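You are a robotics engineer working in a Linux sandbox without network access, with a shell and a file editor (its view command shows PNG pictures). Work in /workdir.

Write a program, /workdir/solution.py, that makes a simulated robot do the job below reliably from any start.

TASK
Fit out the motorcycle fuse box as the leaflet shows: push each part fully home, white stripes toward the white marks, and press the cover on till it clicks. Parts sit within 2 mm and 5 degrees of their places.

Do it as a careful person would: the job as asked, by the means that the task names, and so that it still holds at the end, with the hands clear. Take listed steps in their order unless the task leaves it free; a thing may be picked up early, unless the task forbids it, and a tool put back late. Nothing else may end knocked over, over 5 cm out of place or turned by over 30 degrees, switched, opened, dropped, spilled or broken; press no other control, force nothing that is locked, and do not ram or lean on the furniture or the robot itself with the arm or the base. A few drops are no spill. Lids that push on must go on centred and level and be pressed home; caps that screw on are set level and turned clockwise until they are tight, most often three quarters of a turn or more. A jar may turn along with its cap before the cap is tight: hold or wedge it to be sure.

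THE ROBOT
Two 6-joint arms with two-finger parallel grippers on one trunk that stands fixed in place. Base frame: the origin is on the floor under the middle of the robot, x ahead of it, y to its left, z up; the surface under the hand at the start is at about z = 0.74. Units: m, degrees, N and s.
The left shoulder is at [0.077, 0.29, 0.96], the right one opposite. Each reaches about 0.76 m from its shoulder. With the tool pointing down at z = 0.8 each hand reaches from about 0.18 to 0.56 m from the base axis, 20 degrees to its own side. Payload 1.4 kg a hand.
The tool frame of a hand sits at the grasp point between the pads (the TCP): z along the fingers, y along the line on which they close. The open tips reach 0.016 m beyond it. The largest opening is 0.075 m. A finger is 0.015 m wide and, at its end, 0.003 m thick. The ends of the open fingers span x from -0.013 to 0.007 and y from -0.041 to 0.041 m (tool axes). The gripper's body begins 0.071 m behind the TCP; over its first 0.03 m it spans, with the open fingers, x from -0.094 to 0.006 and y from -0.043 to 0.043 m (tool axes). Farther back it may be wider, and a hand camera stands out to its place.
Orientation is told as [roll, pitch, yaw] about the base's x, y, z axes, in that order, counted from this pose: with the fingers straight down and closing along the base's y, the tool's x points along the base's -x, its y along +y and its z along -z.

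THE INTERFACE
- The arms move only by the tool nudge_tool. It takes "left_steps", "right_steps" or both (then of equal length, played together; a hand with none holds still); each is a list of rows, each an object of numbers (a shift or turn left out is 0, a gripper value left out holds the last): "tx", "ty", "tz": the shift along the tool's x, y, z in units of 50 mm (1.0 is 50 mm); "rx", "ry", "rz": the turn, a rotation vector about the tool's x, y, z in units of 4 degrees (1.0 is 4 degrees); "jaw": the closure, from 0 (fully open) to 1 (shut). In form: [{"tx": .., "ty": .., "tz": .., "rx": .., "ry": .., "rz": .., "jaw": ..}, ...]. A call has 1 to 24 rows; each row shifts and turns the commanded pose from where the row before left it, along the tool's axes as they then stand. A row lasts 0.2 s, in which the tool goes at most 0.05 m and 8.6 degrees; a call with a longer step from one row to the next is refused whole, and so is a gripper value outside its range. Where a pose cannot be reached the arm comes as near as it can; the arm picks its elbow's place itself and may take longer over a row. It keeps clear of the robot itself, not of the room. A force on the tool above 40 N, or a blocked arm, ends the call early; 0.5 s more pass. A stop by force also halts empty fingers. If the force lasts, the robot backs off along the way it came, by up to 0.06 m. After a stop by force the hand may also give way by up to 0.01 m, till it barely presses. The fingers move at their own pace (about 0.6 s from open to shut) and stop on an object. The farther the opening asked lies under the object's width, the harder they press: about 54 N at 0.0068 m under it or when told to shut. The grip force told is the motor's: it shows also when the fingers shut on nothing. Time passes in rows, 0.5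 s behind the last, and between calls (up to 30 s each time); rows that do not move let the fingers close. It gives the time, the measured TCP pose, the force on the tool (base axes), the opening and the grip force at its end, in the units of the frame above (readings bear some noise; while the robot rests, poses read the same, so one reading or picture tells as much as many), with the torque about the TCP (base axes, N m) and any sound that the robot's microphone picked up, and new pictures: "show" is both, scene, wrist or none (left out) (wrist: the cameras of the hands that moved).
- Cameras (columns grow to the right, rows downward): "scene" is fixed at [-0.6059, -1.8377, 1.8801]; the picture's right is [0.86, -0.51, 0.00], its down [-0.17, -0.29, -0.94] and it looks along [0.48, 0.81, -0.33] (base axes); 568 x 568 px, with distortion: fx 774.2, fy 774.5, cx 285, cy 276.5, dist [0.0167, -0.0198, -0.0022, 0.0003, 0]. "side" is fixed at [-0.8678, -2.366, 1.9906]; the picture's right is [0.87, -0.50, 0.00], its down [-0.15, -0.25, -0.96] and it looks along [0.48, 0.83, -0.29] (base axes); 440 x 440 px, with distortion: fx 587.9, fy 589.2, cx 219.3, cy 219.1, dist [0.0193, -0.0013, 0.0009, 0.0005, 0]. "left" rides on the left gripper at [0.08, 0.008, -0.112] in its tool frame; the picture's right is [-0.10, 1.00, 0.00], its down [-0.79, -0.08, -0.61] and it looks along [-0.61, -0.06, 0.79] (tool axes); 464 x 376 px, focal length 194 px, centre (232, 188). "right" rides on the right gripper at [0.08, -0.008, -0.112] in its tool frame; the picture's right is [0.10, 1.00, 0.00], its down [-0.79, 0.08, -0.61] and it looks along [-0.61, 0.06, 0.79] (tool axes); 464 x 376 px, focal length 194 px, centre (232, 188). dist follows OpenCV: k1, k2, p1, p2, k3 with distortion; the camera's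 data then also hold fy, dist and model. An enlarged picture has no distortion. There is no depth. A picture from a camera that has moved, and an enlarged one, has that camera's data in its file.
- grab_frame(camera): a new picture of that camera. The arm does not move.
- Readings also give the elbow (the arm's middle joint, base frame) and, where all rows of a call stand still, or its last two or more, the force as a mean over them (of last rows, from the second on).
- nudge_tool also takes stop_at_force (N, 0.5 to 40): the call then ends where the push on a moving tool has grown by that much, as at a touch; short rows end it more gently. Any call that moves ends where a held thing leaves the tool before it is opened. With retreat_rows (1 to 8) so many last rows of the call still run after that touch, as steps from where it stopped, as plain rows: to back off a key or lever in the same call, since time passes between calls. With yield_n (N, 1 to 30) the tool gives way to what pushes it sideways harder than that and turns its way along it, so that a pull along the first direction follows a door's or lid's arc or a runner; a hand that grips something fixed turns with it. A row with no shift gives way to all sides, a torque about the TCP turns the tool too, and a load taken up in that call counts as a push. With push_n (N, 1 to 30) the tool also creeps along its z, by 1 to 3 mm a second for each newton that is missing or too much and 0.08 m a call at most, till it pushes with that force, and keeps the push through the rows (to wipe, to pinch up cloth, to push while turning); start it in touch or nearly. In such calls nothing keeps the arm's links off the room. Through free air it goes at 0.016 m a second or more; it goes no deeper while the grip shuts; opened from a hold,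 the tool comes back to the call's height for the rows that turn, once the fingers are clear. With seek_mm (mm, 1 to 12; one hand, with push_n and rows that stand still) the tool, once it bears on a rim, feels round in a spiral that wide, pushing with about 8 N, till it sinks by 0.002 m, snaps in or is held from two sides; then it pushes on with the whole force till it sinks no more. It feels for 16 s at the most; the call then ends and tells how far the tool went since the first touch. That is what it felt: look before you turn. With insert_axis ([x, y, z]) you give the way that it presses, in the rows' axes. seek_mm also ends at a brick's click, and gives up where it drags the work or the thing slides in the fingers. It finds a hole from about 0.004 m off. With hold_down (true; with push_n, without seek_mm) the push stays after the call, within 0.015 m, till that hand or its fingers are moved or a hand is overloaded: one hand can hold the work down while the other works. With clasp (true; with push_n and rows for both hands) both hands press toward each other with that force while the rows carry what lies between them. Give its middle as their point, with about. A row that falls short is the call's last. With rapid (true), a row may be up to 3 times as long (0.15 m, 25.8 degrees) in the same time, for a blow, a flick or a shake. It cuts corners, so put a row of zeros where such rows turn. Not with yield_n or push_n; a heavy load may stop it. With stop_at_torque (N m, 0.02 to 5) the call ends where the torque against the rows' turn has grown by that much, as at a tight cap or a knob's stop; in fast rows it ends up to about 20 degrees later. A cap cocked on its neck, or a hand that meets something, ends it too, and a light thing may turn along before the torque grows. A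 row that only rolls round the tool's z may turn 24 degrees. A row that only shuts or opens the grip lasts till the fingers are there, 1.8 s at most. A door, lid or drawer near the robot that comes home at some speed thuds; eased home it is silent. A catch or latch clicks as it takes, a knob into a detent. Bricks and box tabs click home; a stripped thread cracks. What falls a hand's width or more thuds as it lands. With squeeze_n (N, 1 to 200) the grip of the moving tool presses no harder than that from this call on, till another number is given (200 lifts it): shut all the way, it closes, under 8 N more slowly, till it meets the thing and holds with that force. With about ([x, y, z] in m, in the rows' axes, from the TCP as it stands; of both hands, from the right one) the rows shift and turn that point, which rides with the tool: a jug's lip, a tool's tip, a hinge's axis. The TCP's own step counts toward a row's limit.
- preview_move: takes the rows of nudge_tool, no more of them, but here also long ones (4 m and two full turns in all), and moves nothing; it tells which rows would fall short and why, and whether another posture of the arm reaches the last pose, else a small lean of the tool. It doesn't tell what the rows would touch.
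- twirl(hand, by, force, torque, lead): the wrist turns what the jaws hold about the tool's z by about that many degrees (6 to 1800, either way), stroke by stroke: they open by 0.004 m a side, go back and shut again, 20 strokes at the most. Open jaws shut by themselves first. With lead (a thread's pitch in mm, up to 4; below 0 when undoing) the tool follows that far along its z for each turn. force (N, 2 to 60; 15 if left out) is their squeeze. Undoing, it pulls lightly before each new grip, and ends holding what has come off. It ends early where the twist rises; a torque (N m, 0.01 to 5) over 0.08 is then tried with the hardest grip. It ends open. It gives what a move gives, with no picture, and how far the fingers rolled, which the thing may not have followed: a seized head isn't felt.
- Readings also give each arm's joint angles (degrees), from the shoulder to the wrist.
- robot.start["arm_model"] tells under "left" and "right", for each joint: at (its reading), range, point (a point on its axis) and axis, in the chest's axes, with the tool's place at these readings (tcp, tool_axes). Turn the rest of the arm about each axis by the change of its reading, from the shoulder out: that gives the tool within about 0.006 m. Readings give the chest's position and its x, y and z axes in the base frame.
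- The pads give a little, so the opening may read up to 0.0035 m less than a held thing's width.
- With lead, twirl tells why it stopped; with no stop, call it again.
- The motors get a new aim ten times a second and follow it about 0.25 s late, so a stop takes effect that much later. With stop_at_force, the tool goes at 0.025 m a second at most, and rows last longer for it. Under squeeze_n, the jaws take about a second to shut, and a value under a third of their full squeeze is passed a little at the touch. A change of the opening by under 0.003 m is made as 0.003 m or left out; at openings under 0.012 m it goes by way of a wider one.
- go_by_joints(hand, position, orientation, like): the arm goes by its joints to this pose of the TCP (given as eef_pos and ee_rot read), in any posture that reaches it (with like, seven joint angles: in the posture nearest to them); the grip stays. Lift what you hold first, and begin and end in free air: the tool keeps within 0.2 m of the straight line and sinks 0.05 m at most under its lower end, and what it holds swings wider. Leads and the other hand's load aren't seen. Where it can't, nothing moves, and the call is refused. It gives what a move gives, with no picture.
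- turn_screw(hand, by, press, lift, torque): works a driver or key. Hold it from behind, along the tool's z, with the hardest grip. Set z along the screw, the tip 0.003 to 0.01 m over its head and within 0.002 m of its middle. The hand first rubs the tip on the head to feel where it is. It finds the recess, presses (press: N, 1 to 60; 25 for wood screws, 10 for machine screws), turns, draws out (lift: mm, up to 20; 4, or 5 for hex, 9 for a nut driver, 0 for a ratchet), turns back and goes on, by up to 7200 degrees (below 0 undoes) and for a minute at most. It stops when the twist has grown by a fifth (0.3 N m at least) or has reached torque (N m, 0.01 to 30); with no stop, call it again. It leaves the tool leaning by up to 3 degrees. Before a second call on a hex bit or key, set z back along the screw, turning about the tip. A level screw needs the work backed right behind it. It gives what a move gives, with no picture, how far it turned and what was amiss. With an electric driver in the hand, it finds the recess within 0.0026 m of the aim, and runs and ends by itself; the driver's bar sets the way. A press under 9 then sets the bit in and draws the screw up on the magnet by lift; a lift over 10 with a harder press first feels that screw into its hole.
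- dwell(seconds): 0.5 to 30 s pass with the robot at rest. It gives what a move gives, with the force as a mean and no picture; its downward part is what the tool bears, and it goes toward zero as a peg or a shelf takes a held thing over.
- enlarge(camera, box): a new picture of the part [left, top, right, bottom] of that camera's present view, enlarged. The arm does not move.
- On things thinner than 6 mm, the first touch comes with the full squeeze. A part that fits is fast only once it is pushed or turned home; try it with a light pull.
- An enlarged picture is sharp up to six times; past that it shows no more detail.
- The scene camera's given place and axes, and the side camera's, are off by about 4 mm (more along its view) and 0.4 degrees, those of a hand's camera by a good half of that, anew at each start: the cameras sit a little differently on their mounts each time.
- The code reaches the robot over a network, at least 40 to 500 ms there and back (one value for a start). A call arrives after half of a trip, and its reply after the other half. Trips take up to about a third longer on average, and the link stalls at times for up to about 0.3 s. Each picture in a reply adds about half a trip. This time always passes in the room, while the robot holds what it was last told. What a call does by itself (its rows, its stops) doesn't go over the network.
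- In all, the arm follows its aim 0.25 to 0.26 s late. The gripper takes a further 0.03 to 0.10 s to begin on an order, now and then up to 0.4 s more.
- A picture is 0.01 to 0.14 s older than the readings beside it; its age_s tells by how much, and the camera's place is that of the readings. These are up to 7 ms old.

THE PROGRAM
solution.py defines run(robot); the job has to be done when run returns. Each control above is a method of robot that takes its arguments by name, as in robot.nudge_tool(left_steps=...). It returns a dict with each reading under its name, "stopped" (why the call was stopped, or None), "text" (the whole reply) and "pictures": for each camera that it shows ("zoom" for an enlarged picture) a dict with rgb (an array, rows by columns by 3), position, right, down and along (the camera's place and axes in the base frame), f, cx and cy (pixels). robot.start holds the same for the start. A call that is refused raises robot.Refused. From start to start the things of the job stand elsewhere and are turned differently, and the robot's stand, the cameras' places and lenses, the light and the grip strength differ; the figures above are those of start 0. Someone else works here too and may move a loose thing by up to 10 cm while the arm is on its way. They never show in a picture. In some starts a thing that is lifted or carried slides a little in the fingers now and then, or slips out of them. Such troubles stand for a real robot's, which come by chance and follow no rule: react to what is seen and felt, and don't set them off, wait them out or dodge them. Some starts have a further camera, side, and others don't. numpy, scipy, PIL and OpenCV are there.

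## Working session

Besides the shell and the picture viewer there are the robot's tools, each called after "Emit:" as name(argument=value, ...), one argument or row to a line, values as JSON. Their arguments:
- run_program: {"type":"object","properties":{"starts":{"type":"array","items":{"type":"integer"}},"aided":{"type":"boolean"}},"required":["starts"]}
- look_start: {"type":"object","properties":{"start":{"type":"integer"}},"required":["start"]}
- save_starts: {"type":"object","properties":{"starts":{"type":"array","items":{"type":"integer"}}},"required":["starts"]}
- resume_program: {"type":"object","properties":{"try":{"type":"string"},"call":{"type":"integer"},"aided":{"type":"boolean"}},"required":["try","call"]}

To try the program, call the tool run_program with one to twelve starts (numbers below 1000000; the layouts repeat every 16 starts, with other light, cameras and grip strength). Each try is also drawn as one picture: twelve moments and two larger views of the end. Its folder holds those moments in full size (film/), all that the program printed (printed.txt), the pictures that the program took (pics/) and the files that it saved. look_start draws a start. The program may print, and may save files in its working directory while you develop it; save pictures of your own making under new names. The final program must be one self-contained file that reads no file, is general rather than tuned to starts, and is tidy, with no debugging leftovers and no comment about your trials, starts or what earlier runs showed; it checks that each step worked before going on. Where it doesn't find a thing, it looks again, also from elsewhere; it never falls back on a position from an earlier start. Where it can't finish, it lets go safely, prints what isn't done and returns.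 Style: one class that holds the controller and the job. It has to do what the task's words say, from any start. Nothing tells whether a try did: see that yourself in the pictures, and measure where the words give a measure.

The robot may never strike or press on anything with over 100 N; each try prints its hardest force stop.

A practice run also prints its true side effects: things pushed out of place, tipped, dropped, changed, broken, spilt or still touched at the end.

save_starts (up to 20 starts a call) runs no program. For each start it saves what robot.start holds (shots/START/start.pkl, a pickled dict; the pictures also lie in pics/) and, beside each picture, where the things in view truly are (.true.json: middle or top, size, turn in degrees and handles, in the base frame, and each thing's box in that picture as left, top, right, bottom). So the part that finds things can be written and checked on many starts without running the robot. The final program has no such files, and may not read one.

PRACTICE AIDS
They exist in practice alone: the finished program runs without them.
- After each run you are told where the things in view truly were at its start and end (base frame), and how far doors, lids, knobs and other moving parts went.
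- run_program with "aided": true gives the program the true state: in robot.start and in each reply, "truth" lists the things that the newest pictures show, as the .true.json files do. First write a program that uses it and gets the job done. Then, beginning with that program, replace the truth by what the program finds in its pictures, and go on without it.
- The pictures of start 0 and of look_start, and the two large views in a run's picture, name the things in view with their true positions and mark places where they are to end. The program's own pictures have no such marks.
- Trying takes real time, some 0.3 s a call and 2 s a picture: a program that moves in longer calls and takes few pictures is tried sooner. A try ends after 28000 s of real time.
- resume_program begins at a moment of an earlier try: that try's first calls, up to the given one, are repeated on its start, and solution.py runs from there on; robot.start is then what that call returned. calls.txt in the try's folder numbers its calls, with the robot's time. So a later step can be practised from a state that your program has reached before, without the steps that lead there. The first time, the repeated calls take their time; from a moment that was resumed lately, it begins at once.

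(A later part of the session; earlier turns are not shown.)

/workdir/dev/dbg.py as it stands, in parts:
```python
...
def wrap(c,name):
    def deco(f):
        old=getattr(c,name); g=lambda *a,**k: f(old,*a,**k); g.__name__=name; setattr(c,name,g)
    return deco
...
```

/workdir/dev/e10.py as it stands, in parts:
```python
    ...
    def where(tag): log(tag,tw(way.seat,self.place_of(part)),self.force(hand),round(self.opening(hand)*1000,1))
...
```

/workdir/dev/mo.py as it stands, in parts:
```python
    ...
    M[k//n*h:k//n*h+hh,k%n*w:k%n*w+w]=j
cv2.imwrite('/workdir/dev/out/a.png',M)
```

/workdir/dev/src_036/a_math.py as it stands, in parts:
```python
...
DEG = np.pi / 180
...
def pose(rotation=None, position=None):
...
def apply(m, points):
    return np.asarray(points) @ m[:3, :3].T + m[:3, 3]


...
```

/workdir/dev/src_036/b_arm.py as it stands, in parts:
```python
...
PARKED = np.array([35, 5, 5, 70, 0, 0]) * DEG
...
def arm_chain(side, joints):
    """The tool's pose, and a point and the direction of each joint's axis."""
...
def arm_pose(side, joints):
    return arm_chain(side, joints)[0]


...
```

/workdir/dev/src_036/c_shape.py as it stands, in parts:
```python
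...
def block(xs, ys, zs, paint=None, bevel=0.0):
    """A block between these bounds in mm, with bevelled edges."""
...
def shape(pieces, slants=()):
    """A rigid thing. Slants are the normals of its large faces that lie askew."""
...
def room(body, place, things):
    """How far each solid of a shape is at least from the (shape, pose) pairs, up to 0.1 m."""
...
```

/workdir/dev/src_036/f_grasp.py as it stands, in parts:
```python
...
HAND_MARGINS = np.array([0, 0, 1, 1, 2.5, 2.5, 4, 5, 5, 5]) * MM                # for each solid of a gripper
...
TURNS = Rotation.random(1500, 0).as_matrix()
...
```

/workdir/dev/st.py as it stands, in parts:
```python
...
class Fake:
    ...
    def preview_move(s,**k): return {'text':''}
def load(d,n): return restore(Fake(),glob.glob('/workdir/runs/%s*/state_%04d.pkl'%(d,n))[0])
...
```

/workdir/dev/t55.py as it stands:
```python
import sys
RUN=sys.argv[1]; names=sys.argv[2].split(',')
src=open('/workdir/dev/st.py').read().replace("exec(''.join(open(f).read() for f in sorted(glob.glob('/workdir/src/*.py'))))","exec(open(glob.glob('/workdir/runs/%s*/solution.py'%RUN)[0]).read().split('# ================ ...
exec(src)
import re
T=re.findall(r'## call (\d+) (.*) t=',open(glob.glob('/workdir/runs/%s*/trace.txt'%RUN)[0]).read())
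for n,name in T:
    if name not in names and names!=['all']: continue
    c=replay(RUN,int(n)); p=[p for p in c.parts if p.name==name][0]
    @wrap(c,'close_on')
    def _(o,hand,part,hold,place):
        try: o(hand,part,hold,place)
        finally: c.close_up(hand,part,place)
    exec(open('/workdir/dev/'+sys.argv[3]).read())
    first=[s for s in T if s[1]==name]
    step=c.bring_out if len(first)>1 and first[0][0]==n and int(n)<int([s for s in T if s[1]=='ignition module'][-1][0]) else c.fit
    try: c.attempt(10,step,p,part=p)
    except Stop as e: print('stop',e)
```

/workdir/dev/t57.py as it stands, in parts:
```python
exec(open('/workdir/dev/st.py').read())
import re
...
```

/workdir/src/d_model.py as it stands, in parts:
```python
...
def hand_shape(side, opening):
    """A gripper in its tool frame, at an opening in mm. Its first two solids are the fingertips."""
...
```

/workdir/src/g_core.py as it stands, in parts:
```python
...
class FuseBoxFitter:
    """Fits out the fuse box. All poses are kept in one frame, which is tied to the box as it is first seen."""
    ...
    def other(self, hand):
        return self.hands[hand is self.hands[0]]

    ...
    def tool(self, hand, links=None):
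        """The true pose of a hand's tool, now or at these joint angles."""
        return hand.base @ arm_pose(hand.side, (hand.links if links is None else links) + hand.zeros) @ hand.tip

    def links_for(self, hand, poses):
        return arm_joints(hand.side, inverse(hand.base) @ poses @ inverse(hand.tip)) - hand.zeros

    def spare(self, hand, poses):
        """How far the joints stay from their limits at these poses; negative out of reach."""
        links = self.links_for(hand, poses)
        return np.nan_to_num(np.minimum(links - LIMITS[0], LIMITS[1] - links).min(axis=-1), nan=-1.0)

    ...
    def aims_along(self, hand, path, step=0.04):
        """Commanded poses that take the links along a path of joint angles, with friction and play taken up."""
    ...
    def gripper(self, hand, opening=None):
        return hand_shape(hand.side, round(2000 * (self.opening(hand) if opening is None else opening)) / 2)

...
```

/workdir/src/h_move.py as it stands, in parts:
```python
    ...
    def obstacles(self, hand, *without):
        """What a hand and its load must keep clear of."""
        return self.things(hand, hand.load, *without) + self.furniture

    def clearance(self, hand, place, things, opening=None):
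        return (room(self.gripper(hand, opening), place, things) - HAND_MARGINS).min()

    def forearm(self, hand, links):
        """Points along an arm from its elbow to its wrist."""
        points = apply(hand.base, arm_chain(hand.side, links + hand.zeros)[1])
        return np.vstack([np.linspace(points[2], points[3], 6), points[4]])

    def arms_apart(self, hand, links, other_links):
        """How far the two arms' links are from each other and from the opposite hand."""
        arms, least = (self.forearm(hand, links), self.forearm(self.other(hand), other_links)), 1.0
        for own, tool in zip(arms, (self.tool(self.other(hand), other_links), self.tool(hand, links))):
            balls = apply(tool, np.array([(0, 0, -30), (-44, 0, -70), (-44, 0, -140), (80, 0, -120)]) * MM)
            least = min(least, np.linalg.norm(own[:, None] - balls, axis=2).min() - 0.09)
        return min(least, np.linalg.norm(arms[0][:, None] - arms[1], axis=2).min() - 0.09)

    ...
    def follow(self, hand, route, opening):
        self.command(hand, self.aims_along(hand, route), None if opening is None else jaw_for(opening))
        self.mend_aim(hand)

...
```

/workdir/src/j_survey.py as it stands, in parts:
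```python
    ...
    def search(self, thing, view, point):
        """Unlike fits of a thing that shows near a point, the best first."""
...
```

```bash
cd /workdir; for s in 136 137 138 139; do echo "== $s"; grep -B2 'TROUBLE.*\(fell short\|free way\|blocked\|passed its\)' runs/037_start$s/trace.txt | cut -c1-290 | head -32; done
```

```text
== 136
  settle [-0.2 0.6 6.3] [-2.1 -0.5 -0.5] [-1.3 -0.1 -1.3] [1.2 1.2 2.8] [-0.2 -0.2 0.2]
  call 268 stop_at=16 row 3 (right hand): the force on the tool passed its limit at 40 N (the readings are from after the stop); the commanded pose is now the measured one  [1 -1 2] 0.0
!! TROUBLE @268 diode stopped in row 3 (right hand): the force on the tool passed its limit at 40 N (the readings are from after the stop); the commanded pose is now the measured one bring_out/move/drag/touch_down/lower/line/command
--
  over [-0.9 -1 32.2 0.3 -0.1 0.3]
  call 576  ['right hand out of reach, approached as far as the arm can: row 2 (row 2: the arm would meet the other arm; short by 0.009 m and 0.0 degrees)'] [0 -1 0] 27.2
!! TROUBLE @576 start relay the arm fell short fit/carry_on/insert/enter/aim_over/line/command
== 137
  over [-2.9 -4.7 32.1 0 0.5 -0.4]
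  call 389  ['right hand out of reach, approached as far as the arm can: row 3 (row 3: the arm would meet the other arm; short by 0.006 m and 0.0 degrees)'] [-2 -2 0] 27.1
!! TROUBLE @389 start relay the arm fell short fit/carry_on/insert/enter/aim_over/line/command
--
> insert @921 right c[0 -1 0] z[-0.2 0 -1] a35 p[ 2  0 24] 1.2 [27 59 -33 51 -3 25]
  call 927 row 19 (left hand): the arm was blocked (arm near the other arm); the commanded pose is now the measured one  [2 0 0] 74.8
!! TROUBLE @927 blue fuse stopped in row 19 (left hand): the arm was blocked (arm near the other arm); the commanded pose is now the measured one fit/carry_on/insert/watch/go_to_first/follow/command
== 138
> lay_down @279 left [332 -154 746]
  call 282  ["left hand out of reach, approached as far as the arm can: row 18 (row 18: the arm would meet the robot's body; short by 0.022 m and 0.0 degrees)"] [0 -1 1] 24.4
!! TROUBLE @282 diode the arm fell short bring_out/move/lay_down/travel/follow/command
> put_aside @284 left
> lay_down @284 left [298 -4 748]
!! TROUBLE @296 diode there is no free way bring_out/put_aside/lay_down/travel
--
> lay_down @298 left [298 -4 748]
  call 303  ["left hand out of reach, approached as far as the arm can: row 1 (row 1: the arm would meet the robot's body; short by 0.029 m and 0.0 degrees)"] [0 2 0] 24.4
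!! TROUBLE @303 diode the arm fell short bring_out/put_aside/lay_down/travel/follow/command
--
> lay_down @305 left [298 -4 748]
  call 311  ["left hand out of reach, approached as far as the arm can: row 18 (row 18: the arm would meet the robot's body; short by 0.004 m and 0.0 degrees)"] [0 1 1] 24.1
!! TROUBLE @311 diode the arm fell short bring_out/put_aside/lay_down/travel/follow/command
--
  call 502  ["left hand out of reach, approached as far as the arm can: row 1 (row 1: the arm would meet the robot's body; short by 0.008 m and 1.0 degrees)"] [-1 0 0] 33.7
  settle [0.1 -3 6.2]
!! TROUBLE @502 diode the arm fell short fit/fetch/pick_up/come_down_on/settle/line/command/command
== 139
  d056 shut at [-0.8 -0.7 2.1 -0.2 0.6 0.4] [-9 -3 7] 27.7
> lay_down @385 right [327 93 746]
!! TROUBLE @401 diode there is no free way bring_out/move/lay_down/travel
> put_aside @403 right
> lay_down @403 right [328 94 748]
!! TROUBLE @419 diode there is no free way bring_out/put_aside/lay_down/travel
> put_aside @421 right
> lay_down @421 right [328 94 748]
!! TROUBLE @437 diode there is no free way bring_out/put_aside/lay_down/travel
> put_aside @439 right
> lay_down @439 right [328 94 748]
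!! TROUBLE @455 diode there is no free way bring_out/put_aside/lay_down/travel
```

```bash
cd /workdir; grep '^[>!#]' runs/037_start139/trace.txt | sed -n '/## call.* diode/,/start relay/p' | cut -c1-170 | head -40; echo;  grep '^[>!#]' runs/037_start138/trace.txt | sed -n '/## call.* diode/,/start relay/p' | cut -c1-170 | head -40; cat > dev/t60.py <<'E'
import pickle,glob,re,collections
C=collections.Counter()
for d in sorted(glob.glob('/workdir/runs/037*')):
    f=open(d+'/replies.pkl','rb')
    while True:
        try: r=pickle.load(f)
        except EOFError: break
        if r[1]=='preview_move':
            t=r[3] if isinstance(r[3],str) else r[3]['text']
            C[re.sub(r'[\d.]+','N',t)[:150]]+=1
for k,v in C.most_common(12): print(v,k.replace('\n',' | '))
E
python3 dev/t60.py
```

```text
## call 364 diode t=698 cpu=215
> pick_up @369 diode right c[0 -0.6 -0.8] z[-0.7 -0.6 0.5] a104 p[10 10 -2] 1.5 [695 -80 746]
> lay_down @385 right [327 93 746]
!! TROUBLE @401 diode there is no free way bring_out/move/lay_down/travel
> put_aside @403 right
> lay_down @403 right [328 94 748]
!! TROUBLE @419 diode there is no free way bring_out/put_aside/lay_down/travel
> put_aside @421 right
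> lay_down @421 right [328 94 748]
!! TROUBLE @437 diode there is no free way bring_out/put_aside/lay_down/travel
> put_aside @439 right
> lay_down @439 right [328 94 748]
!! TROUBLE @455 diode there is no free way bring_out/put_aside/lay_down/travel
## call 457 ignition module t=780 cpu=248
> pick_up @457 ignition module right c[0 1 0] z[-1 0 0] a258 p[12  0 14] 2.3 [429 -337 751]
> hand_over @469 right c[0 1 0] z[-1 0 0] a287 p[10 -1 13] -> c[0 1 0] z[0.7 0 -0.7] a147 p[-6  0 45] 2.1
> insert @486 left c[0 1 0] z[0.7 0 -0.7] a155 p[-5  0 45] 0.9 [-32 59 -31 21 20 -25]
> seat ignition module HOME ['heard: snap']
## call 517 diode t=861 cpu=255
> pick_up @525 diode right c[0 0 -1] z[-0.6 -0.8 0] a85 p[ 9 14  4] 1.7 [704 -67 746]
> lay_down @540 right [327 93 746]
> pick_up @556 diode left c[0 -1 0] z[-1 0 0.3] a46 p[15  0 -1] 3.2 [329 96 746]
> hand_over @567 left c[0 -1 0] z[-1 0 0.3] a40 p[15  0 -2] -> c[0 1 0] z[0.6 0 -0.8] a49 p[-6  0 26] 2.6
> insert @585 right c[0 1 0] z[0.5 0 -0.8] a50 p[-6  1 26] 1.4 [25 64 -41 35 -13 22]
> seat diode HOME ['heard: snap']
## call 615 start relay t=1034 cpu=289

## call 263 diode t=351 cpu=65
> pick_up @266 diode left c[0 0.2 1] z[-0.7 0.7 -0.1] a136 p[10 -5  6] 1.3 [709 94 746]
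> lay_down @279 left [332 -154 746]
!! TROUBLE @282 diode the arm fell short bring_out/move/lay_down/travel/follow/command
> put_aside @284 left
> lay_down @284 left [298 -4 748]
!! TROUBLE @296 diode there is no free way bring_out/put_aside/lay_down/travel
> put_aside @298 left
> lay_down @298 left [298 -4 748]
!! TROUBLE @303 diode the arm fell short bring_out/put_aside/lay_down/travel/follow/command
> put_aside @305 left
> lay_down @305 left [298 -4 748]
!! TROUBLE @311 diode the arm fell short bring_out/put_aside/lay_down/travel/follow/command
## call 313 purple fuse t=424 cpu=96
> pick_up @316 purple fuse left c[0.3 0 0.9] z[-0.7 -0.6 0.3] a18 p[ 7 13  1] 2.9 [757 151 743]
> lay_down @331 left [421 -3 743]
## call 343 ignition module t=475 cpu=103
> pick_up @345 ignition module right c[0 -1 0] z[-1 0 0] a464 p[ 4  0 17] 0.1 [322 -525 753]
> lay_down @356 right [292 -164 752]
> pick_up @364 ignition module left c[0 1 0] z[-1 0 -0.1] a413 p[ 5  0 16] 1.9 [292 -164 752]
> hand_over @382 left c[0 1 0] z[-1 0 -0.1] a427 p[ 5  1 17] -> c[0 1 0] z[0.6 0 -0.8] a146 p[-4  0 45] 1.8
> insert @403 right c[0 1 0] z[0.6 0 -0.8] a149 p[-3 -1 45] 0.8 [19 60 -34 34 -10 14]
> seat ignition module HOME ['heard: snap']
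## call 444 diode t=621 cpu=116
> pick_up @492 diode left c[0 -1 0] z[-1 0 0.2] a46 p[15  0 -1] 2.9 [292 -4 748]
!! TROUBLE @502 diode the arm fell short fit/fetch/pick_up/come_down_on/settle/line/command/command
> pick_up @511 diode left c[0 -1 0] z[1 0 -0.1] a32 p[-17   0   2] 3.0 [289 -3 748]
> hand_over @524 left c[0 -1 0] z[1 0 -0.1] a42 p[-17  -1   3] -> c[0 -1 0] z[-0.5 0 -0.9] a38 p[ 8  0 27] 2.7
> insert @545 right c[0 -1 0] z[-0.5 0 -0.8] a41 p[ 9  1 26] 1.5 [9 56 -24 29 -4 6]
> seat diode HOME ['heard: snap']
## call 603 start relay t=852 cpu=166
2573 every row is in reach
38 right hand would fall short: row N (row N: the arm would meet the robot's body; short by N m and N degrees; no clear posture reaches the last pose fro
24 right hand would fall short: row N, N (row N: the arm would meet the robot's body; short by N m and N degrees; no clear posture reaches the last pose 
7 left hand would fall short: row N, N, N, N, N, N (row N: the arm would meet the other arm; short by N m and N degrees; another posture of the arm reac
6 left hand would fall short: row N, N, N, N, N, N, N, N, N, N, N (row N: the arm would meet the robot's body; short by N m and N degrees; no clear post
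4 left hand would fall short: row N, N, N, N, N (row N: the arm would meet the other arm; short by N m and N degrees; another posture of the arm reaches
4 left hand would fall short: row N, N, N, N (row N: the arm would meet the other arm; short by N m and N degrees; another posture of the arm reaches th
4 left hand would fall short: row N (row N: the arm would meet the robot's body; short by N m and N degrees; no clear posture reaches the last pose from
4 left hand would fall short: row N, N, N, N, N, N, N, N, N, N, N, N, N, N (row N: the arm would meet the robot's body; short by N m and N degrees; no c
4 left hand would fall short: row N, N, N, N, N, N, N, N (row N: the arm would meet the other arm; short by N m and N degrees; another posture of the ar
3 right hand would fall short: row N, N, N, N, N, N (row N: the arm would meet the other arm; short by N m and N degrees; another posture of the arm rea
3 left hand would fall short: row N, N, N (row N: the arm would meet the other arm; short by N m and N degrees; another posture of the arm reaches the l
```

```bash
cd /workdir; cat > dev/e24.py <<'E'

def run(robot):
    import pickle
    c=FuseBoxFitter(robot); rng=np.random.default_rng(0); out=[]
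    for h in c.hands: c.follow(h,[PARKED*[h.side,1,1,1,1,1]],None)
    while len(out)<1200:
        h=c.hands[len(out)%2]
        p=pose(TURNS[rng.integers(1500)],(rng.uniform(.22,.42),rng.uniform(-.22,.4)*h.side,rng.uniform(.745,.9)))
        if c.spare(h,p)<2*DEG or c.clearance(h,p,c.furniture,0.03)<0: continue
        q=c.links_for(h,p); w=arm_chain(h.side,q)[1]
        if w[3:5,0].min()>0.27 and rng.random()<0.8: continue
        mid=q-np.array([0,0.3,0,0,0,0])
        aims=[h.aim]+c.aims_along(h,[mid,q]); aims=[aims[k] for k in np.unique(np.linspace(0,len(aims)-1,25).round().astype(int))]
        try: t=robot.preview_move(**{h.name+'_steps':list(map(rows_between,aims,aims[1:]))})['text']
        except robot.Refused as e: t='refused '+str(e)
        out.append((h.side,q,len(aims)-1,t))
    pickle.dump(out,open('body.pkl','wb'))
E
./mk dev/e24.py
```

```text
(no output)
```

Emit:
run_program(
  starts=[0],
)

```text
start 0: the program ran to its end; ended at 339 s after 1202 calls; force stops 0; side effects: none; picture: runs/038_start0/film.png
truly, at the start (base frame, m): red blade fuse middle [0.584, 0.049, 0.742], turned 146.0 degrees; green blade fuse middle [0.474, 0.023, 0.742], turned 66.0 degrees; blue blade fuse middle [0.535, 0.074, 0.742], turned -63.0 degrees; orange blade fuse middle [0.366, 0.062, 0.742], turned 164.0 degrees; yellow blade fuse middle [0.647, 0.092, 0.742], turned 160.0 degrees; purple blade fuse middle [0.664, -0.16, 0.742], turned -157.0 degrees; black relay middle [0.346, -0.029, 0.754], turned 33.0 degrees; black relay middle [0.414, -0.271, 0.754], turned -54.0 degrees; black relay middle [0.406, -0.381, 0.754], turned 33.0 degrees; flasher can middle [0.519, 0.324, 0.755], turned -34.0 degrees; ignition module middle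 [0.421, -0.491, 0.752], turned -148.0 degrees; brown diode middle [0.414, 0.222, 0.746], turned 95.0 degrees; clear fuse cover middle [0.35, -0.137, 0.752], turned -13.0 degrees; fuse holder middle [0.535, 0.16, 0.748], turned -90.0 degrees
truly, at the end (base frame, m): red blade fuse middle [0.584, 0.049, 0.742], turned 146.0 degrees; green blade fuse middle [0.474, 0.023, 0.742], turned 66.0 degrees; blue blade fuse middle [0.535, 0.074, 0.742], turned -63.0 degrees; orange blade fuse middle [0.366, 0.062, 0.742], turned 164.0 degrees; yellow blade fuse middle [0.647, 0.092, 0.742], turned 160.0 degrees; purple blade fuse middle [0.664, -0.16, 0.742], turned -157.0 degrees; black relay middle [0.346, -0.029, 0.754], turned 33.0 degrees; black relay middle [0.414, -0.271, 0.754], turned -54.0 degrees; black relay middle [0.406, -0.381, 0.754], turned 33.0 degrees; flasher can middle [0.519, 0.324, 0.755], turned -34.0 degrees; ignition module middle [0.421, -0.491, 0.752], turned -148.0 degrees; brown diode middle [0.414, 0.222, 0.746], turned 95.0 degrees; clear fuse cover middle [0.35, -0.137, 0.752], turned -13.0 degrees; relay holder middle [0.545, -0.4, 0.748], turned -90.0 degrees
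```

```bash
cd /workdir; cat > dev/t61.py <<'E'
exec(open('/workdir/dev/st.py').read())
import re,collections
D=pickle.load(open('/workdir/runs/038_start0/body.pkl','rb'))
X=[];Y=[];C=collections.Counter()
for side,q,n,t in D:
    m=re.search(r'short: row ([\d, ]+)',t); last=bool(m) and int(m[1].strip().split(',')[-1])==n
    why='body' if "body" in t else 'other' if 'other arm' in t else 'ok' if not m else 'else'
    C[why,last]+=1
    if why in('other','else'): continue
    T,P,_=arm_chain(side,q); S=np.array([1,side,1])
    X.append(np.r_[P[2]*S,P[3]*S,P[4]*S,apply(T,(-.044,0,-.1))*S,apply(T,(.08,0,-.12))*S,T[:3,3]*S]*1000); Y.append(last)
print(C); X=np.array(X);Y=np.array(Y)
import matplotlib; matplotlib.use('Agg'); import matplotlib.pyplot as P
f,a=P.subplots(2,4,figsize=(18,10))
for j,(k,nm) in enumerate([(3,'j4'),(6,'wrist'),(9,'body'),(12,'cam')]):
    a[0,j].scatter(X[:,k+1],X[:,k],c=np.where(Y,'r','g'),s=6); a[0,j].set_title(nm+' y,x'); a[1,j].scatter(X[:,k],X[:,k+2],c=np.where(Y,'r','g'),s=6); a[1,j].set_title(nm+' x,z')
P.tight_layout(); P.savefig('/workdir/dev/out/a.png',dpi=80)
E
OMP_NUM_THREADS=1 python3 dev/t61.py
```

```text
Counter({('ok', False): 1156, ('body', True): 44})Traceback (most recent call last):
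  File "/workdir/dev/t61.py", line 13, in <module>
    import matplotlib; matplotlib.use('Agg'); import matplotlib.pyplot as P
    ^^^^^^^^^^^^^^^^^
ModuleNotFoundError: No module named 'matplotlib'
```

View /workdir/dev/out/a.png

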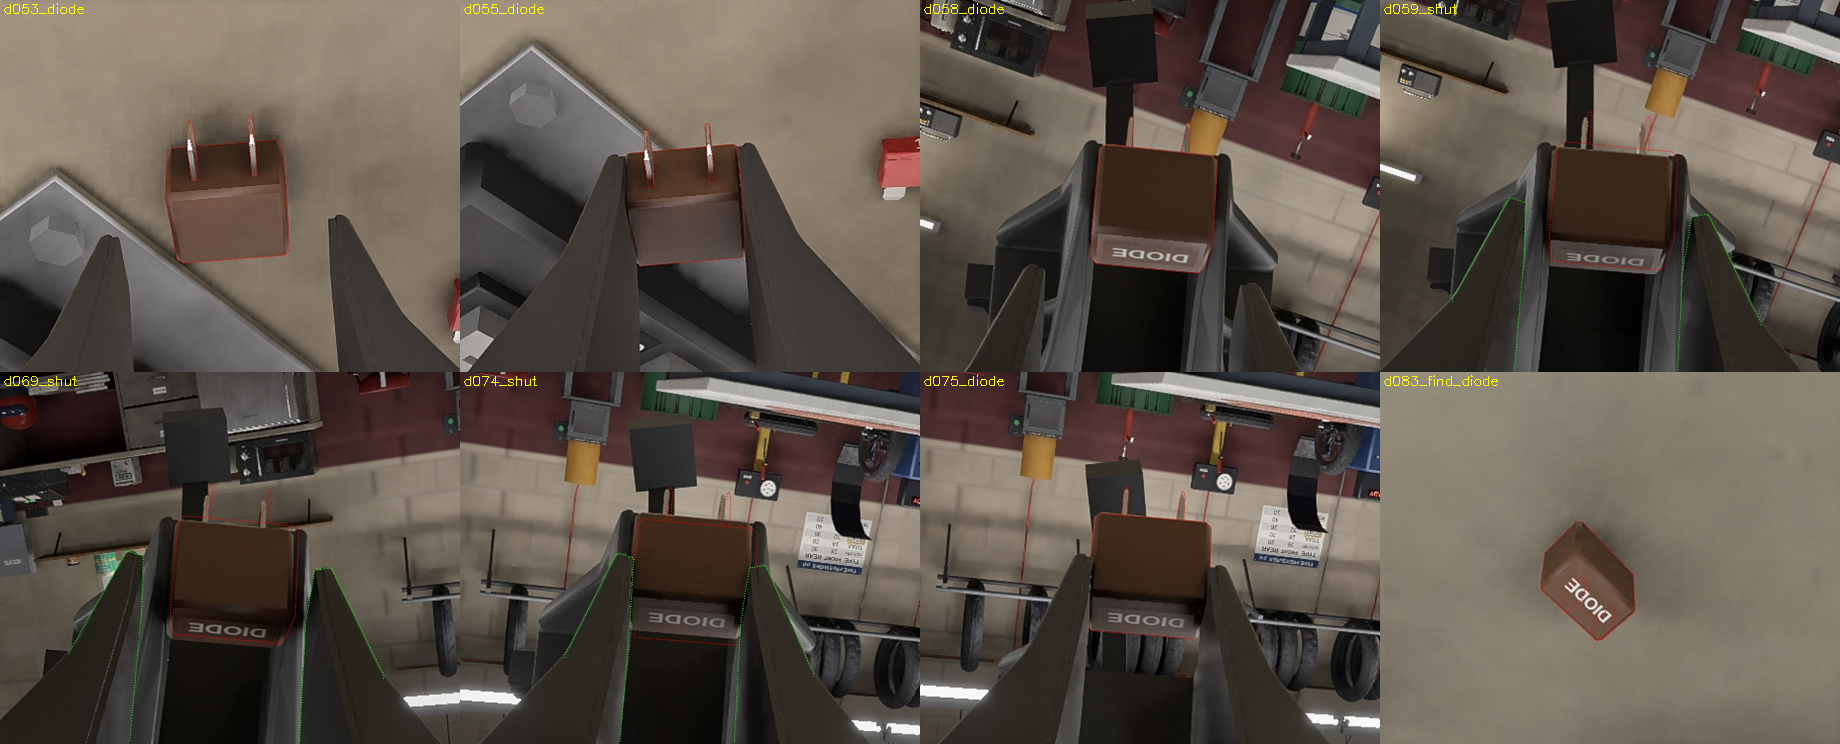

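```bash
cd /workdir; sed -i '/^import matplotlib/,$d' dev/t61.py; cat >> dev/t61.py <<'E'
S=[int(float(re.search(r'short by ([\d.]+) m',t)[1])*1000) if 'short by' in t else 0 for _,_,_,t in D]; S=np.array(S)
Q=np.array([q*[s,1,1,1,s,s] for s,q,_,_ in D])/DEG
k=np.argsort(np.minimum(X[:,3],X[:,6]))
for i in k[:70:2]: print(int(Y[i]),S[i],X[i,3:9].round(),X[i,12:15].round(),Q[i].round())
print('late');
for n,i in enumerate(k):
    if n>=70 and Y[i]: print(n,S[i],X[i,3:9].round(),X[i,12:15].round(),Q[i].round())
E
OMP_NUM_THREADS=1 python3 dev/t61.py
```

```text
Counter({('ok', False): 1156, ('body', True): 44})
0 0 [107 325 1078 146 346 1019] [163 459 953] [28 -55 76 32 -25 97]
0 0 [142 215 1094 166 190 1028] [183 76 962] [-46 -31 66 27 35 -115]
0 0 [144 280 1091 181 271 1027] [225 369 951] [-14 -42 71 31 -15 80]
0 0 [147 229 980 196 188 943] [324 218 928] [-39 5 83 -58 -15 102]
0 0 [148 316 1062 190 324 1002] [252 419 935] [10 -37 76 16 -29 102]
0 0 [149 328 1040 182 338 975] [203 213 1014] [17 -30 80 12 -39 -92]
0 0 [150 269 1076 190 256 1015] [247 312 910] [-19 -37 73 19 -35 75]
0 0 [154 246 1044 202 218 995] [311 266 938] [-30 -25 77 -11 -23 91]
0 0 [155 250 1100 191 231 1038] [185 295 923] [-28 -36 67 26 -26 42]
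0 0 [158 239 970 216 203 941] [215 257 820] [-32 12 83 -72 48 7]
0 0 [159 -2 1069 174 -44 1010] [236 51 943] [-72 19 28 5 25 38]
0 0 [160 61 1087 169 39 1017] [188 162 972] [-67 6 41 25 39 21]
0 0 [161 380 999 200 411 944] [263 295 953] [38 -1 78 -29 -30 -85]
0 0 [162 51 1070 170 31 999] [209 157 984] [-68 10 40 23 43 35]
0 0 [162 113 942 196 51 922] [305 54 847] [-61 31 60 -74 -12 62]
0 0 [163 307 1083 200 309 1018] [183 201 945] [4 -35 70 25 3 -63]
0 0 [165 282 1030 202 276 966] [276 316 865] [-10 -21 79 1 -46 93]
0 0 [165 350 1030 224 378 994] [209 384 863] [25 -17 77 -32 -18 13]
1 15 [165 198 1041 189 175 974] [216 271 886] [-44 -11 70 5 -7 49]
1 13 [167 245 981 203 226 920] [185 99 948] [-27 6 81 -30 -23 -114]
0 0 [168 117 1056 192 75 1001] [254 171 934] [-60 1 55 -7 18 48]
0 0 [168 76 1036 186 38 975] [271 121 916] [-64 12 48 -4 10 59]
0 0 [168 319 1003 215 327 947] [188 385 831] [10 -8 82 -24 -23 44]
0 0 [169 224 1101 204 199 1040] [289 282 982] [-35 -27 63 20 -7 83]
0 0 [169 132 1016 205 77 980] [326 106 936] [-57 8 61 -40 -6 81]
0 0 [170 194 954 210 154 907] [257 135 784] [-44 22 74 -56 76 -60]
0 0 [170 57 928 197 -4 895] [302 76 904] [-66 39 46 -59 34 87]
0 0 [190 532 988 171 497 926] [183 389 1001] [61 25 47 52 -59 -22]
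0 0 [172 259 1075 215 242 1018] [290 283 916] [-20 -28 70 10 -40 81]
0 0 [172 299 920 227 298 871] [320 322 779] [-1 41 82 -80 -59 87]
0 0 [172 226 951 232 187 932] [230 133 810] [-33 23 78 -86 14 -28]
0 0 [172 -83 1054 176 -97 982] [215 29 966] [-74 36 6 37 45 27]
0 0 [172 -19 931 197 -88 920] [206 -117 791] [-71 45 27 -64 18 -7]
0 0 [173 -80 898 194 -151 895] [266 -41 905] [-73 58 8 -65 61 93]
0 0 [174 213 976 228 172 946] [229 230 827] [-37 12 76 -64 47 9]
late
95 8 [181 -139 860 199 -204 890] [251 -107 816] [-75 74 -16 -81 75 74]
102 33 [182 -80 897 195 -120 836] [226 0 884] [-72 59 8 -11 79 61]
112 24 [185 37 966 213 -22 930] [335 -49 887] [-65 33 40 -44 -21 90]
126 21 [188 74 970 219 19 931] [342 -12 891] [-60 28 48 -45 -26 95]
134 20 [189 82 866 224 22 838] [344 -32 842] [-59 53 45 -77 -31 111]
138 31 [189 -91 873 211 -159 893] [263 -237 801] [-72 65 2 -82 68 -23]
166 11 [193 225 901 234 201 844] [177 321 848] [-30 45 71 -65 70 49]
173 18 [236 54 858 193 114 850] [233 143 973] [-54 57 33 84 79 10]
175 4 [210 154 944 193 170 874] [271 262 929] [-44 30 61 18 43 78]
185 4 [195 36 864 228 -29 854] [346 -82 825] [-63 56 35 -83 -31 82]
198 18 [196 54 879 231 -9 861] [352 25 903] [-61 51 40 -77 14 113]
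203 12 [224 606 935 196 555 889] [264 463 956] [62 45 25 71 -28 -48]
242 30 [203 -106 1033 208 -121 961] [172 -16 889] [-71 45 -4 37 9 -3]
287 19 [221 428 964 208 417 892] [274 308 926] [38 23 62 19 -34 -79]
301 38 [210 77 1015 217 67 942] [338 96 898] [-56 19 45 16 -2 107]
310 6 [210 98 980 237 62 921] [274 108 803] [-53 24 50 -22 -29 48]
315 7 [220 -77 996 211 -54 926] [306 38 936] [-67 45 5 59 19 67]
317 29 [217 60 993 211 68 920] [291 174 911] [-57 26 41 30 15 70]
326 9 [212 -130 793 235 -196 817] [296 -79 829] [-71 86 -26 -80 62 109]
349 6 [243 19 912 214 63 861] [337 111 872] [-57 48 27 60 32 95]
359 17 [216 228 1011 218 227 937] [291 337 927] [-25 4 68 17 16 99]
389 30 [220 128 984 242 105 917] [290 150 801] [-47 21 54 -10 -36 67]
394 21 [221 200 928 266 173 876] [344 116 785] [-32 34 65 -54 -73 91]
452 10 [244 -13 1044 228 14 978] [184 28 854] [-60 31 17 68 55 -101]
454 8 [228 240 1132 237 236 1058] [130 282 995] [-20 -18 50 50 17 -3]
475 5 [230 241 982 248 235 911] [302 262 793] [-19 14 67 -6 -50 95]
525 9 [282 50 859 235 102 836] [336 173 884] [-48 59 24 78 35 70]
549 7 [244 230 1039 238 232 965] [301 342 927] [-21 1 60 34 5 101]
579 7 [278 15 920 240 64 881] [347 133 843] [-53 50 21 78 16 108]
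621 15 [245 -17 1030 246 -19 956] [326 69 898] [-60 33 17 38 -5 72]
636 7 [268 79 952 246 102 885] [182 181 801] [-47 37 37 42 71 -63]
657 10 [278 239 966 248 247 899] [305 367 907] [-16 25 57 33 28 98]
678 20 [293 436 934 250 411 879] [322 303 907] [30 37 46 49 -32 -84]
682 13 [251 248 938 253 248 864] [280 153 953] [-15 31 63 -6 -69 -116]
683 6 [251 453 1005 256 457 932] [181 363 876] [39 18 51 17 -59 12]
684 15 [267 250 1020 251 254 948] [275 367 883] [-14 9 58 37 -8 95]
710 3 [306 506 963 255 463 931] [180 376 866] [40 37 32 85 -78 95]
```

```bash
cd /workdir; cat > dev/t62.py <<'E'
exec(open('/workdir/dev/st.py').read())
import re
D=pickle.load(open('/workdir/runs/038_start0/body.pkl','rb'))
k=0
for side,q,n,t in D:
    if 'body' in t:
        T=arm_pose(side,q); G=apply(T,hand_shape(side,75).corners)*1000; i=G[:,0].argmin()
        print(side,n,(q/DEG).round(),(T[:3,3]*1000).round(),G[i].round(),re.sub(r'.*short: |the arm would meet the robot.s body; ','',t)[:150 if k<3 else 50]); k+=1
E
OMP_NUM_THREADS=1 python3 dev/t62.py
```

```text
1 24 [-72 59 8 -11 79 61] [351 -47 830] [157 -106 834] row 24 (row 24: short by 0.033 m and 4.0 degrees; no clear posture reaches the last pose from here; it does with the tool turned by [-2.0, 13.0, 7.0] 
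-1 16 [30 7 82 -51 -11 10] [313 -183 797] [156 -222 813] row 16 (row 16: short by 0.011 m and 2.0 degrees; no clear posture reaches the last pose from here; it does with the tool turned by [3.0, 12.0, 9.0] d
-1 23 [53 24 50 -22 29 -48] [239 29 776] [152 32 869] row 23 (row 23: short by 0.006 m and 1.0 degrees; no clear posture reaches the last pose from here; it does with the tool turned by [-14.0, 3.0, 5.0] 
1 24 [-60 33 17 38 -5 72] [265 1 786] [158 -22 850] row 24 (row 24: short by 0.015 m and 2.0 degrees; 
1 19 [40 37 32 85 -78 95] [300 301 894] [158 369 858] row 19 (row 19: short by 0.003 m and 1.0 degrees; 
1 24 [-49 0 70 -23 -14 82] [275 57 833] [143 87 877] row 24 (row 24: short by 0.008 m and 1.0 degrees; 
-1 15 [-53 7 75 -42 67 -14] [316 -396 858] [140 -452 940] row 15 (row 15: short by 0.004 m and 1.0 degrees; 
-1 23 [21 1 60 34 -5 -101] [252 -287 803] [151 -233 859] row 23 (row 23: short by 0.007 m and 2.0 degrees; 
1 24 [-61 51 40 -77 14 113] [373 -103 840] [193 -18 867] row 24 (row 24: short by 0.018 m and 2.0 degrees; 
1 24 [-54 57 33 84 79 10] [311 233 891] [157 121 837] row 24 (row 24: short by 0.018 m and 5.0 degrees; 
-1 24 [32 34 65 -54 73 -91] [246 -14 812] [156 -100 840] row 24 (row 24: short by 0.021 m and 4.0 degrees; 
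-1 23 [25 4 68 17 -16 -99] [266 -302 789] [150 -241 845] row 23 (row 23: short by 0.017 m and 4.0 degrees; 
1 24 [-71 86 -26 -80 62 109] [404 -174 845] [198 -208 827] row 24 (row 24: short by 0.009 m and 1.0 degrees; 
-1 24 [19 14 67 -6 50 -95] [253 -128 776] [158 -146 859] row 24 (row 24: short by 0.005 m and 1.0 degrees; 
1 17 [-27 6 81 -30 -23 -114] [238 95 814] [154 140 861] row 17 (row 17: short by 0.013 m and 3.0 degrees; 
-1 24 [57 26 41 30 -15 -70] [261 -143 773] [143 -89 830] row 23, 24 (row 23: short by 0.029 m and 6.0 degre
1 20 [-30 45 71 -65 70 49] [312 349 805] [157 335 848] row 20 (row 20: short by 0.011 m and 3.0 degrees; 
-1 24 [57 48 27 60 -32 -95] [276 -200 777] [157 -162 844] row 24 (row 24: short by 0.006 m and 1.0 degrees; 
1 24 [-75 74 -16 -81 75 74] [366 -165 879] [163 -207 909] row 23, 24 (row 23: short by 0.008 m and 1.0 degre
-1 24 [60 28 48 -45 26 -95] [263 125 847] [159 28 845] row 24 (row 24: short by 0.021 m and 3.0 degrees; 
-1 11 [-39 18 51 17 59 -12] [314 -327 835] [157 -364 855] row 11 (row 11: short by 0.006 m and 1.0 degrees; 
1 24 [-71 45 -4 37 9 -3] [228 -106 791] [149 -112 862] row 24 (row 24: short by 0.03 m and 4.0 degrees; n
-1 24 [67 45 5 59 -19 -67] [271 -41 796] [145 6 845] row 23, 24 (row 23: short by 0.007 m and 1.0 degre
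-1 17 [-30 37 46 49 32 84] [242 -261 795] [147 -339 826] row 17 (row 17: short by 0.02 m and 6.0 degrees; n
1 24 [-29 5 82 -45 -40 99] [277 93 835] [150 154 856] row 24 (row 24: short by 0.023 m and 4.0 degrees; 
-1 16 [47 37 37 42 -71 63] [312 -242 810] [155 -198 804] row 16 (row 16: short by 0.007 m and 2.0 degrees; 
1 24 [-56 19 45 16 -2 107] [269 53 779] [154 99 850] row 24 (row 24: short by 0.038 m and 6.0 degrees; 
-1 15 [60 31 17 68 -55 101] [300 -113 857] [156 -38 842] row 15 (row 15: short by 0.01 m and 2.0 degrees; n
-1 24 [63 56 35 -83 31 -82] [258 197 827] [158 128 790] row 23, 24 (row 23: short by 0.004 m and 0.0 degre
1 10 [-20 -18 50 50 17 -3] [233 287 894] [106 284 994] row 7, 8, 9, 10 (row 7: short by 0.008 m and 2.0 d
1 24 [-72 65 2 -82 68 -23] [379 -194 876] [175 -160 912] row 24 (row 24: short by 0.031 m and 3.0 degrees; 
1 16 [-49 16 71 -33 31 11] [298 165 777] [157 145 921] row 16 (row 16: short by 0.004 m and 1.0 degrees; 
-1 19 [15 31 63 -6 69 116] [228 -79 840] [153 -175 804] row 19 (row 19: short by 0.013 m and 3.0 degrees; 
1 23 [-16 25 57 33 28 98] [233 371 781] [144 291 822] row 22, 23 (row 22: short by 0.01 m and 3.0 degree
-1 24 [47 21 54 -10 36 -67] [229 -24 766] [141 -33 857] row 24 (row 24: short by 0.03 m and 5.0 degrees; n
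-1 15 [-38 23 62 19 34 79] [260 -295 783] [145 -375 806] row 15 (row 15: short by 0.019 m and 5.0 degrees; 
-1 20 [44 -11 70 5 7 -49] [233 -149 810] [139 -98 905] row 20 (row 20: short by 0.015 m and 3.0 degrees; 
1 24 [-44 30 61 18 43 78] [268 300 790] [142 234 793] row 23, 24 (row 23: short by 0.004 m and 1.0 degre
1 16 [62 45 25 71 -28 -48] [235 398 831] [124 487 831] row 16 (row 16: short by 0.012 m and 4.0 degrees; 
-1 22 [14 9 58 37 8 -95] [222 -281 780] [150 -216 863] row 22 (row 22: short by 0.015 m and 4.0 degrees; 
1 24 [-59 53 45 -77 -31 111] [261 -139 792] [159 -97 855] row 23, 24 (row 23: short by 0.02 m and 2.0 degree
-1 24 [48 59 24 78 -35 -70] [257 -272 814] [149 -209 835] row 23, 24 (row 23: short by 0.009 m and 3.0 degre
-1 24 [65 33 40 -44 21 -90] [259 166 848] [151 73 848] row 24 (row 24: short by 0.024 m and 3.0 degrees; 
1 24 [-53 50 21 78 16 108] [237 211 791] [159 175 885] row 24 (row 24: short by 0.007 m and 2.0 degrees; 
```

```bash
cd /workdir; cat > dev/t62.py <<'E'
exec(open('/workdir/dev/st.py').read())
D=pickle.load(open('/workdir/runs/038_start0/body.pkl','rb'))
R=[]
for side,q,n,t in D:
    T,P,_=arm_chain(side,q); tr=[(shape([block((-300, 150), (-420, 420), (700, 950))]), pose())]
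    g=(room(hand_shape(side,30),T,tr)-HAND_MARGINS).min(); w=room(shape([block(*[(-1,1)]*3)]),pose(None,P[3]),tr)[0]; w2=room(shape([block(*[(-1,1)]*3)]),pose(None,P[4]),tr)[0]
    R.append((g*1000,min(w,w2)*1000,'body' in t))
R=np.array(R)
for a,b in zip((0,5,10,15,20,30,45),(5,10,15,20,30,45,200)):
    m=(R[:,0]>=a)&(R[:,0]<b); print(a,b,[('%d/%d'%(R[m&k,2].sum(),(m&k).sum())) for k in (R[:,1]<35,(R[:,1]>=35)&(R[:,1]<50),(R[:,1]>=50)&(R[:,1]<65),R[:,1]>=65)])
E
OMP_NUM_THREADS=1 python3 dev/t62.py
```

```text
0 5 ['5/16', '5/13', '2/7', '4/32']
5 10 ['2/8', '4/13', '4/13', '5/28']
10 15 ['0/6', '0/10', '0/15', '4/33']
15 20 ['0/3', '0/2', '1/10', '2/21']
20 30 ['0/6', '1/18', '0/22', '3/74']
30 45 ['0/10', '1/21', '1/30', '0/109']
45 200 ['0/1', '0/12', '0/24', '0/643']
```

```bash
cd /workdir; grep -l 'arm near the other\|blocked' runs/03[3-7]*/trace.txt; cat > dev/h3.py <<'E'
@wrap(c,'follow')
def _(o,hand,route,opening):
    l0=hand.links
    try: o(hand,route,opening)
    except Trouble as e:
        if 'blocked' in str(e) or 'force' in str(e):
            ot=c.other(hand); print(c.robot.n,e); print('from',(l0/DEG).round(),'route',[(r/DEG).round() for r in route],'at',(hand.links/DEG).round(),'other',(ot.links/DEG).round())
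            print('apart now',c.arms_apart(hand,hand.links,ot.links),'path',min(c.arms_apart(hand,l,ot.links) for a,b in zip([l0]+route,route) for l in np.linspace(a,b,30)))
            print('hands',(room(c.gripper(hand),c.tool(hand),[(c.gripper(ot),c.tool(ot))])*1000).round(),'things',(room(c.gripper(hand),c.tool(hand),c.obstacles(hand,ot))*1000).round())
            print((c.forearm(hand,hand.links)[[0,5,6]]*1000).round(),(c.tool(hand)[:3]*1000).round(),(c.forearm(ot,ot.links)[[0,5,6]]*1000).round(),(c.tool(ot)[:3]*1000).round(),sep='\n')
            print({k:v for k,v in c.reading.items() if 'force' in k or 'joint' in k}); print(c.reading['text'][:400])
        raise
E
export OMP_NUM_THREADS=1; timeout 500 python3 dev/t55.py 037_start137 "blue fuse" h3.py 2>&1 | tail -30; timeout 500 python3 dev/t55.py 036_start115 "green fuse" h3.py 2>&1 | tail -30
```

```text
runs/033_start105/trace.txt
runs/036_start115/trace.txt
runs/037_start137/trace.txt
927 stopped in row 19 (left hand): the arm was blocked (arm near the other arm); the commanded pose is now the measured one
from [35 6 4 71 0 0] route [array([-21, 51, -31, 50, -50, 67])] at [-17 49 -30 52 -45 62] other [28 58 -37 57 -3 26]
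apart now 0.0590665896509702 path 0.02301353106557183
hands [71 63 73 67 73 68 63 100 100 100] things [99 100 100 100 100 100 100 100 100 100]
[[296 217 1131]
 [533 136 1107]
 [551 130 1035]]
[[-119 991 -54 537]
 [700 45 -713 39]
 [-704 -123 -699 889]]
[[271 -202 1100]
 [495 -90 1070]
 [510 -83 998]]
[[-968 38 248 509]
 [40 999 5 -81]
 [-248 15 -969 828]]
{'left_contact_force': [2.5, 0.3, -0.2], 'left_finger_force': 0.2, 'left_joint angles': [17.1, 49.3, 0.0, 59.6, 52.2, 45.2, -61.7], 'right_contact_force': [-0.3, -0.4, -0.6], 'right_finger_force': 51.6, 'right_joint angles': [27.5, 57.6, 0.0, 52.9, 56.6, 93.2, 25.6], "left joints allow a turn about the tool's z of": [50.0, -180.0]}
clock: 1301.6
left_eef_pos: [0.5331, 0.0604, 0.8953]
left_ee_rot: [-2.6, -47.8, -85.5]
left_contact_force: [2.5, 0.3, -0.2]
left_torque: [-0.06, 0.0, -0.04]
left_grip_width: 0.0748
left_finger_force: 0.2
left_joint angles: [17.1, 49.3, 0.0, 59.6, 52.2, 45.2, -61.7]
left_elbow: [0.2699, 0.2351, 1.132]
right_eef_pos: [0.5064, -0.0565, 0.8274]
right_ee_rot: [2.7, -13.0, 1.2]
right_contact_force: [-0.
blue fuse: stopped in row 19 (left hand): the arm was blocked (arm near the other
1012 stopped in row 19 (left hand): the arm was blocked (arm near the other arm); the commanded pose is now the measured one
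from [35 6 5 69 0 0] route [array([-29, 35, 5, 3, -32, 58])] at [-24 32 5 9 -29 54] other [27 46 -10 21 -15 25]
apart now 0.05780086156823716 path 0.02112844820883404
hands [75 66 79 68 76 70 65 100 100 100] things [100 100 100 100 100 100 100 100 100 100]
[[233 228 1180]
 [442 134 1074]
 [486 115 1018]]
[[115 947 301 540]
 [713 132 -688 31]
 [-691 294 -660 880]]
[[262 -216 1144]
 [473 -114 1050]
 [508 -97 987]]
[[-824 28 566 567]
 [39 999 7 -94]
 [-566 28 -824 825]]
{'left_contact_force': [1.6, 0.0, -0.4], 'left_finger_force': 0.1, 'left_joint angles': [24.1, 32.4, 0.0, 95.4, 8.8, 60.5, -54.0], 'right_contact_force': [-0.3, -0.7, 0.6], 'right_finger_force': 53.2, 'right_joint angles': [27.1, 45.6, 0.0, 79.8, 21.0, 105.4, 25.1], "left joints allow a turn about the tool's z of": [60.0, -170.0]}
clock: 1680.6
left_eef_pos: [0.528, 0.0344, 0.8907]
left_ee_rot: [28.7, -43.9, -101.9]
left_contact_force: [1.6, 0.0, -0.4]
left_torque: [-0.04, -0.01, -0.05]
left_grip_width: 0.075
left_finger_force: 0.1
left_joint angles: [24.1, 32.4, 0.0, 95.4, 8.8, 60.5, -54.0]
left_elbow: [0.208, 0.234, 1.1831]
right_eef_pos: [0.5547, -0.0766, 0.8296]
right_ee_rot: [2.4, -36.4, -3.5]
right_contact_force: [-0.
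green fuse: stopped in row 19 (left hand): the arm was blocked (arm near the other
```

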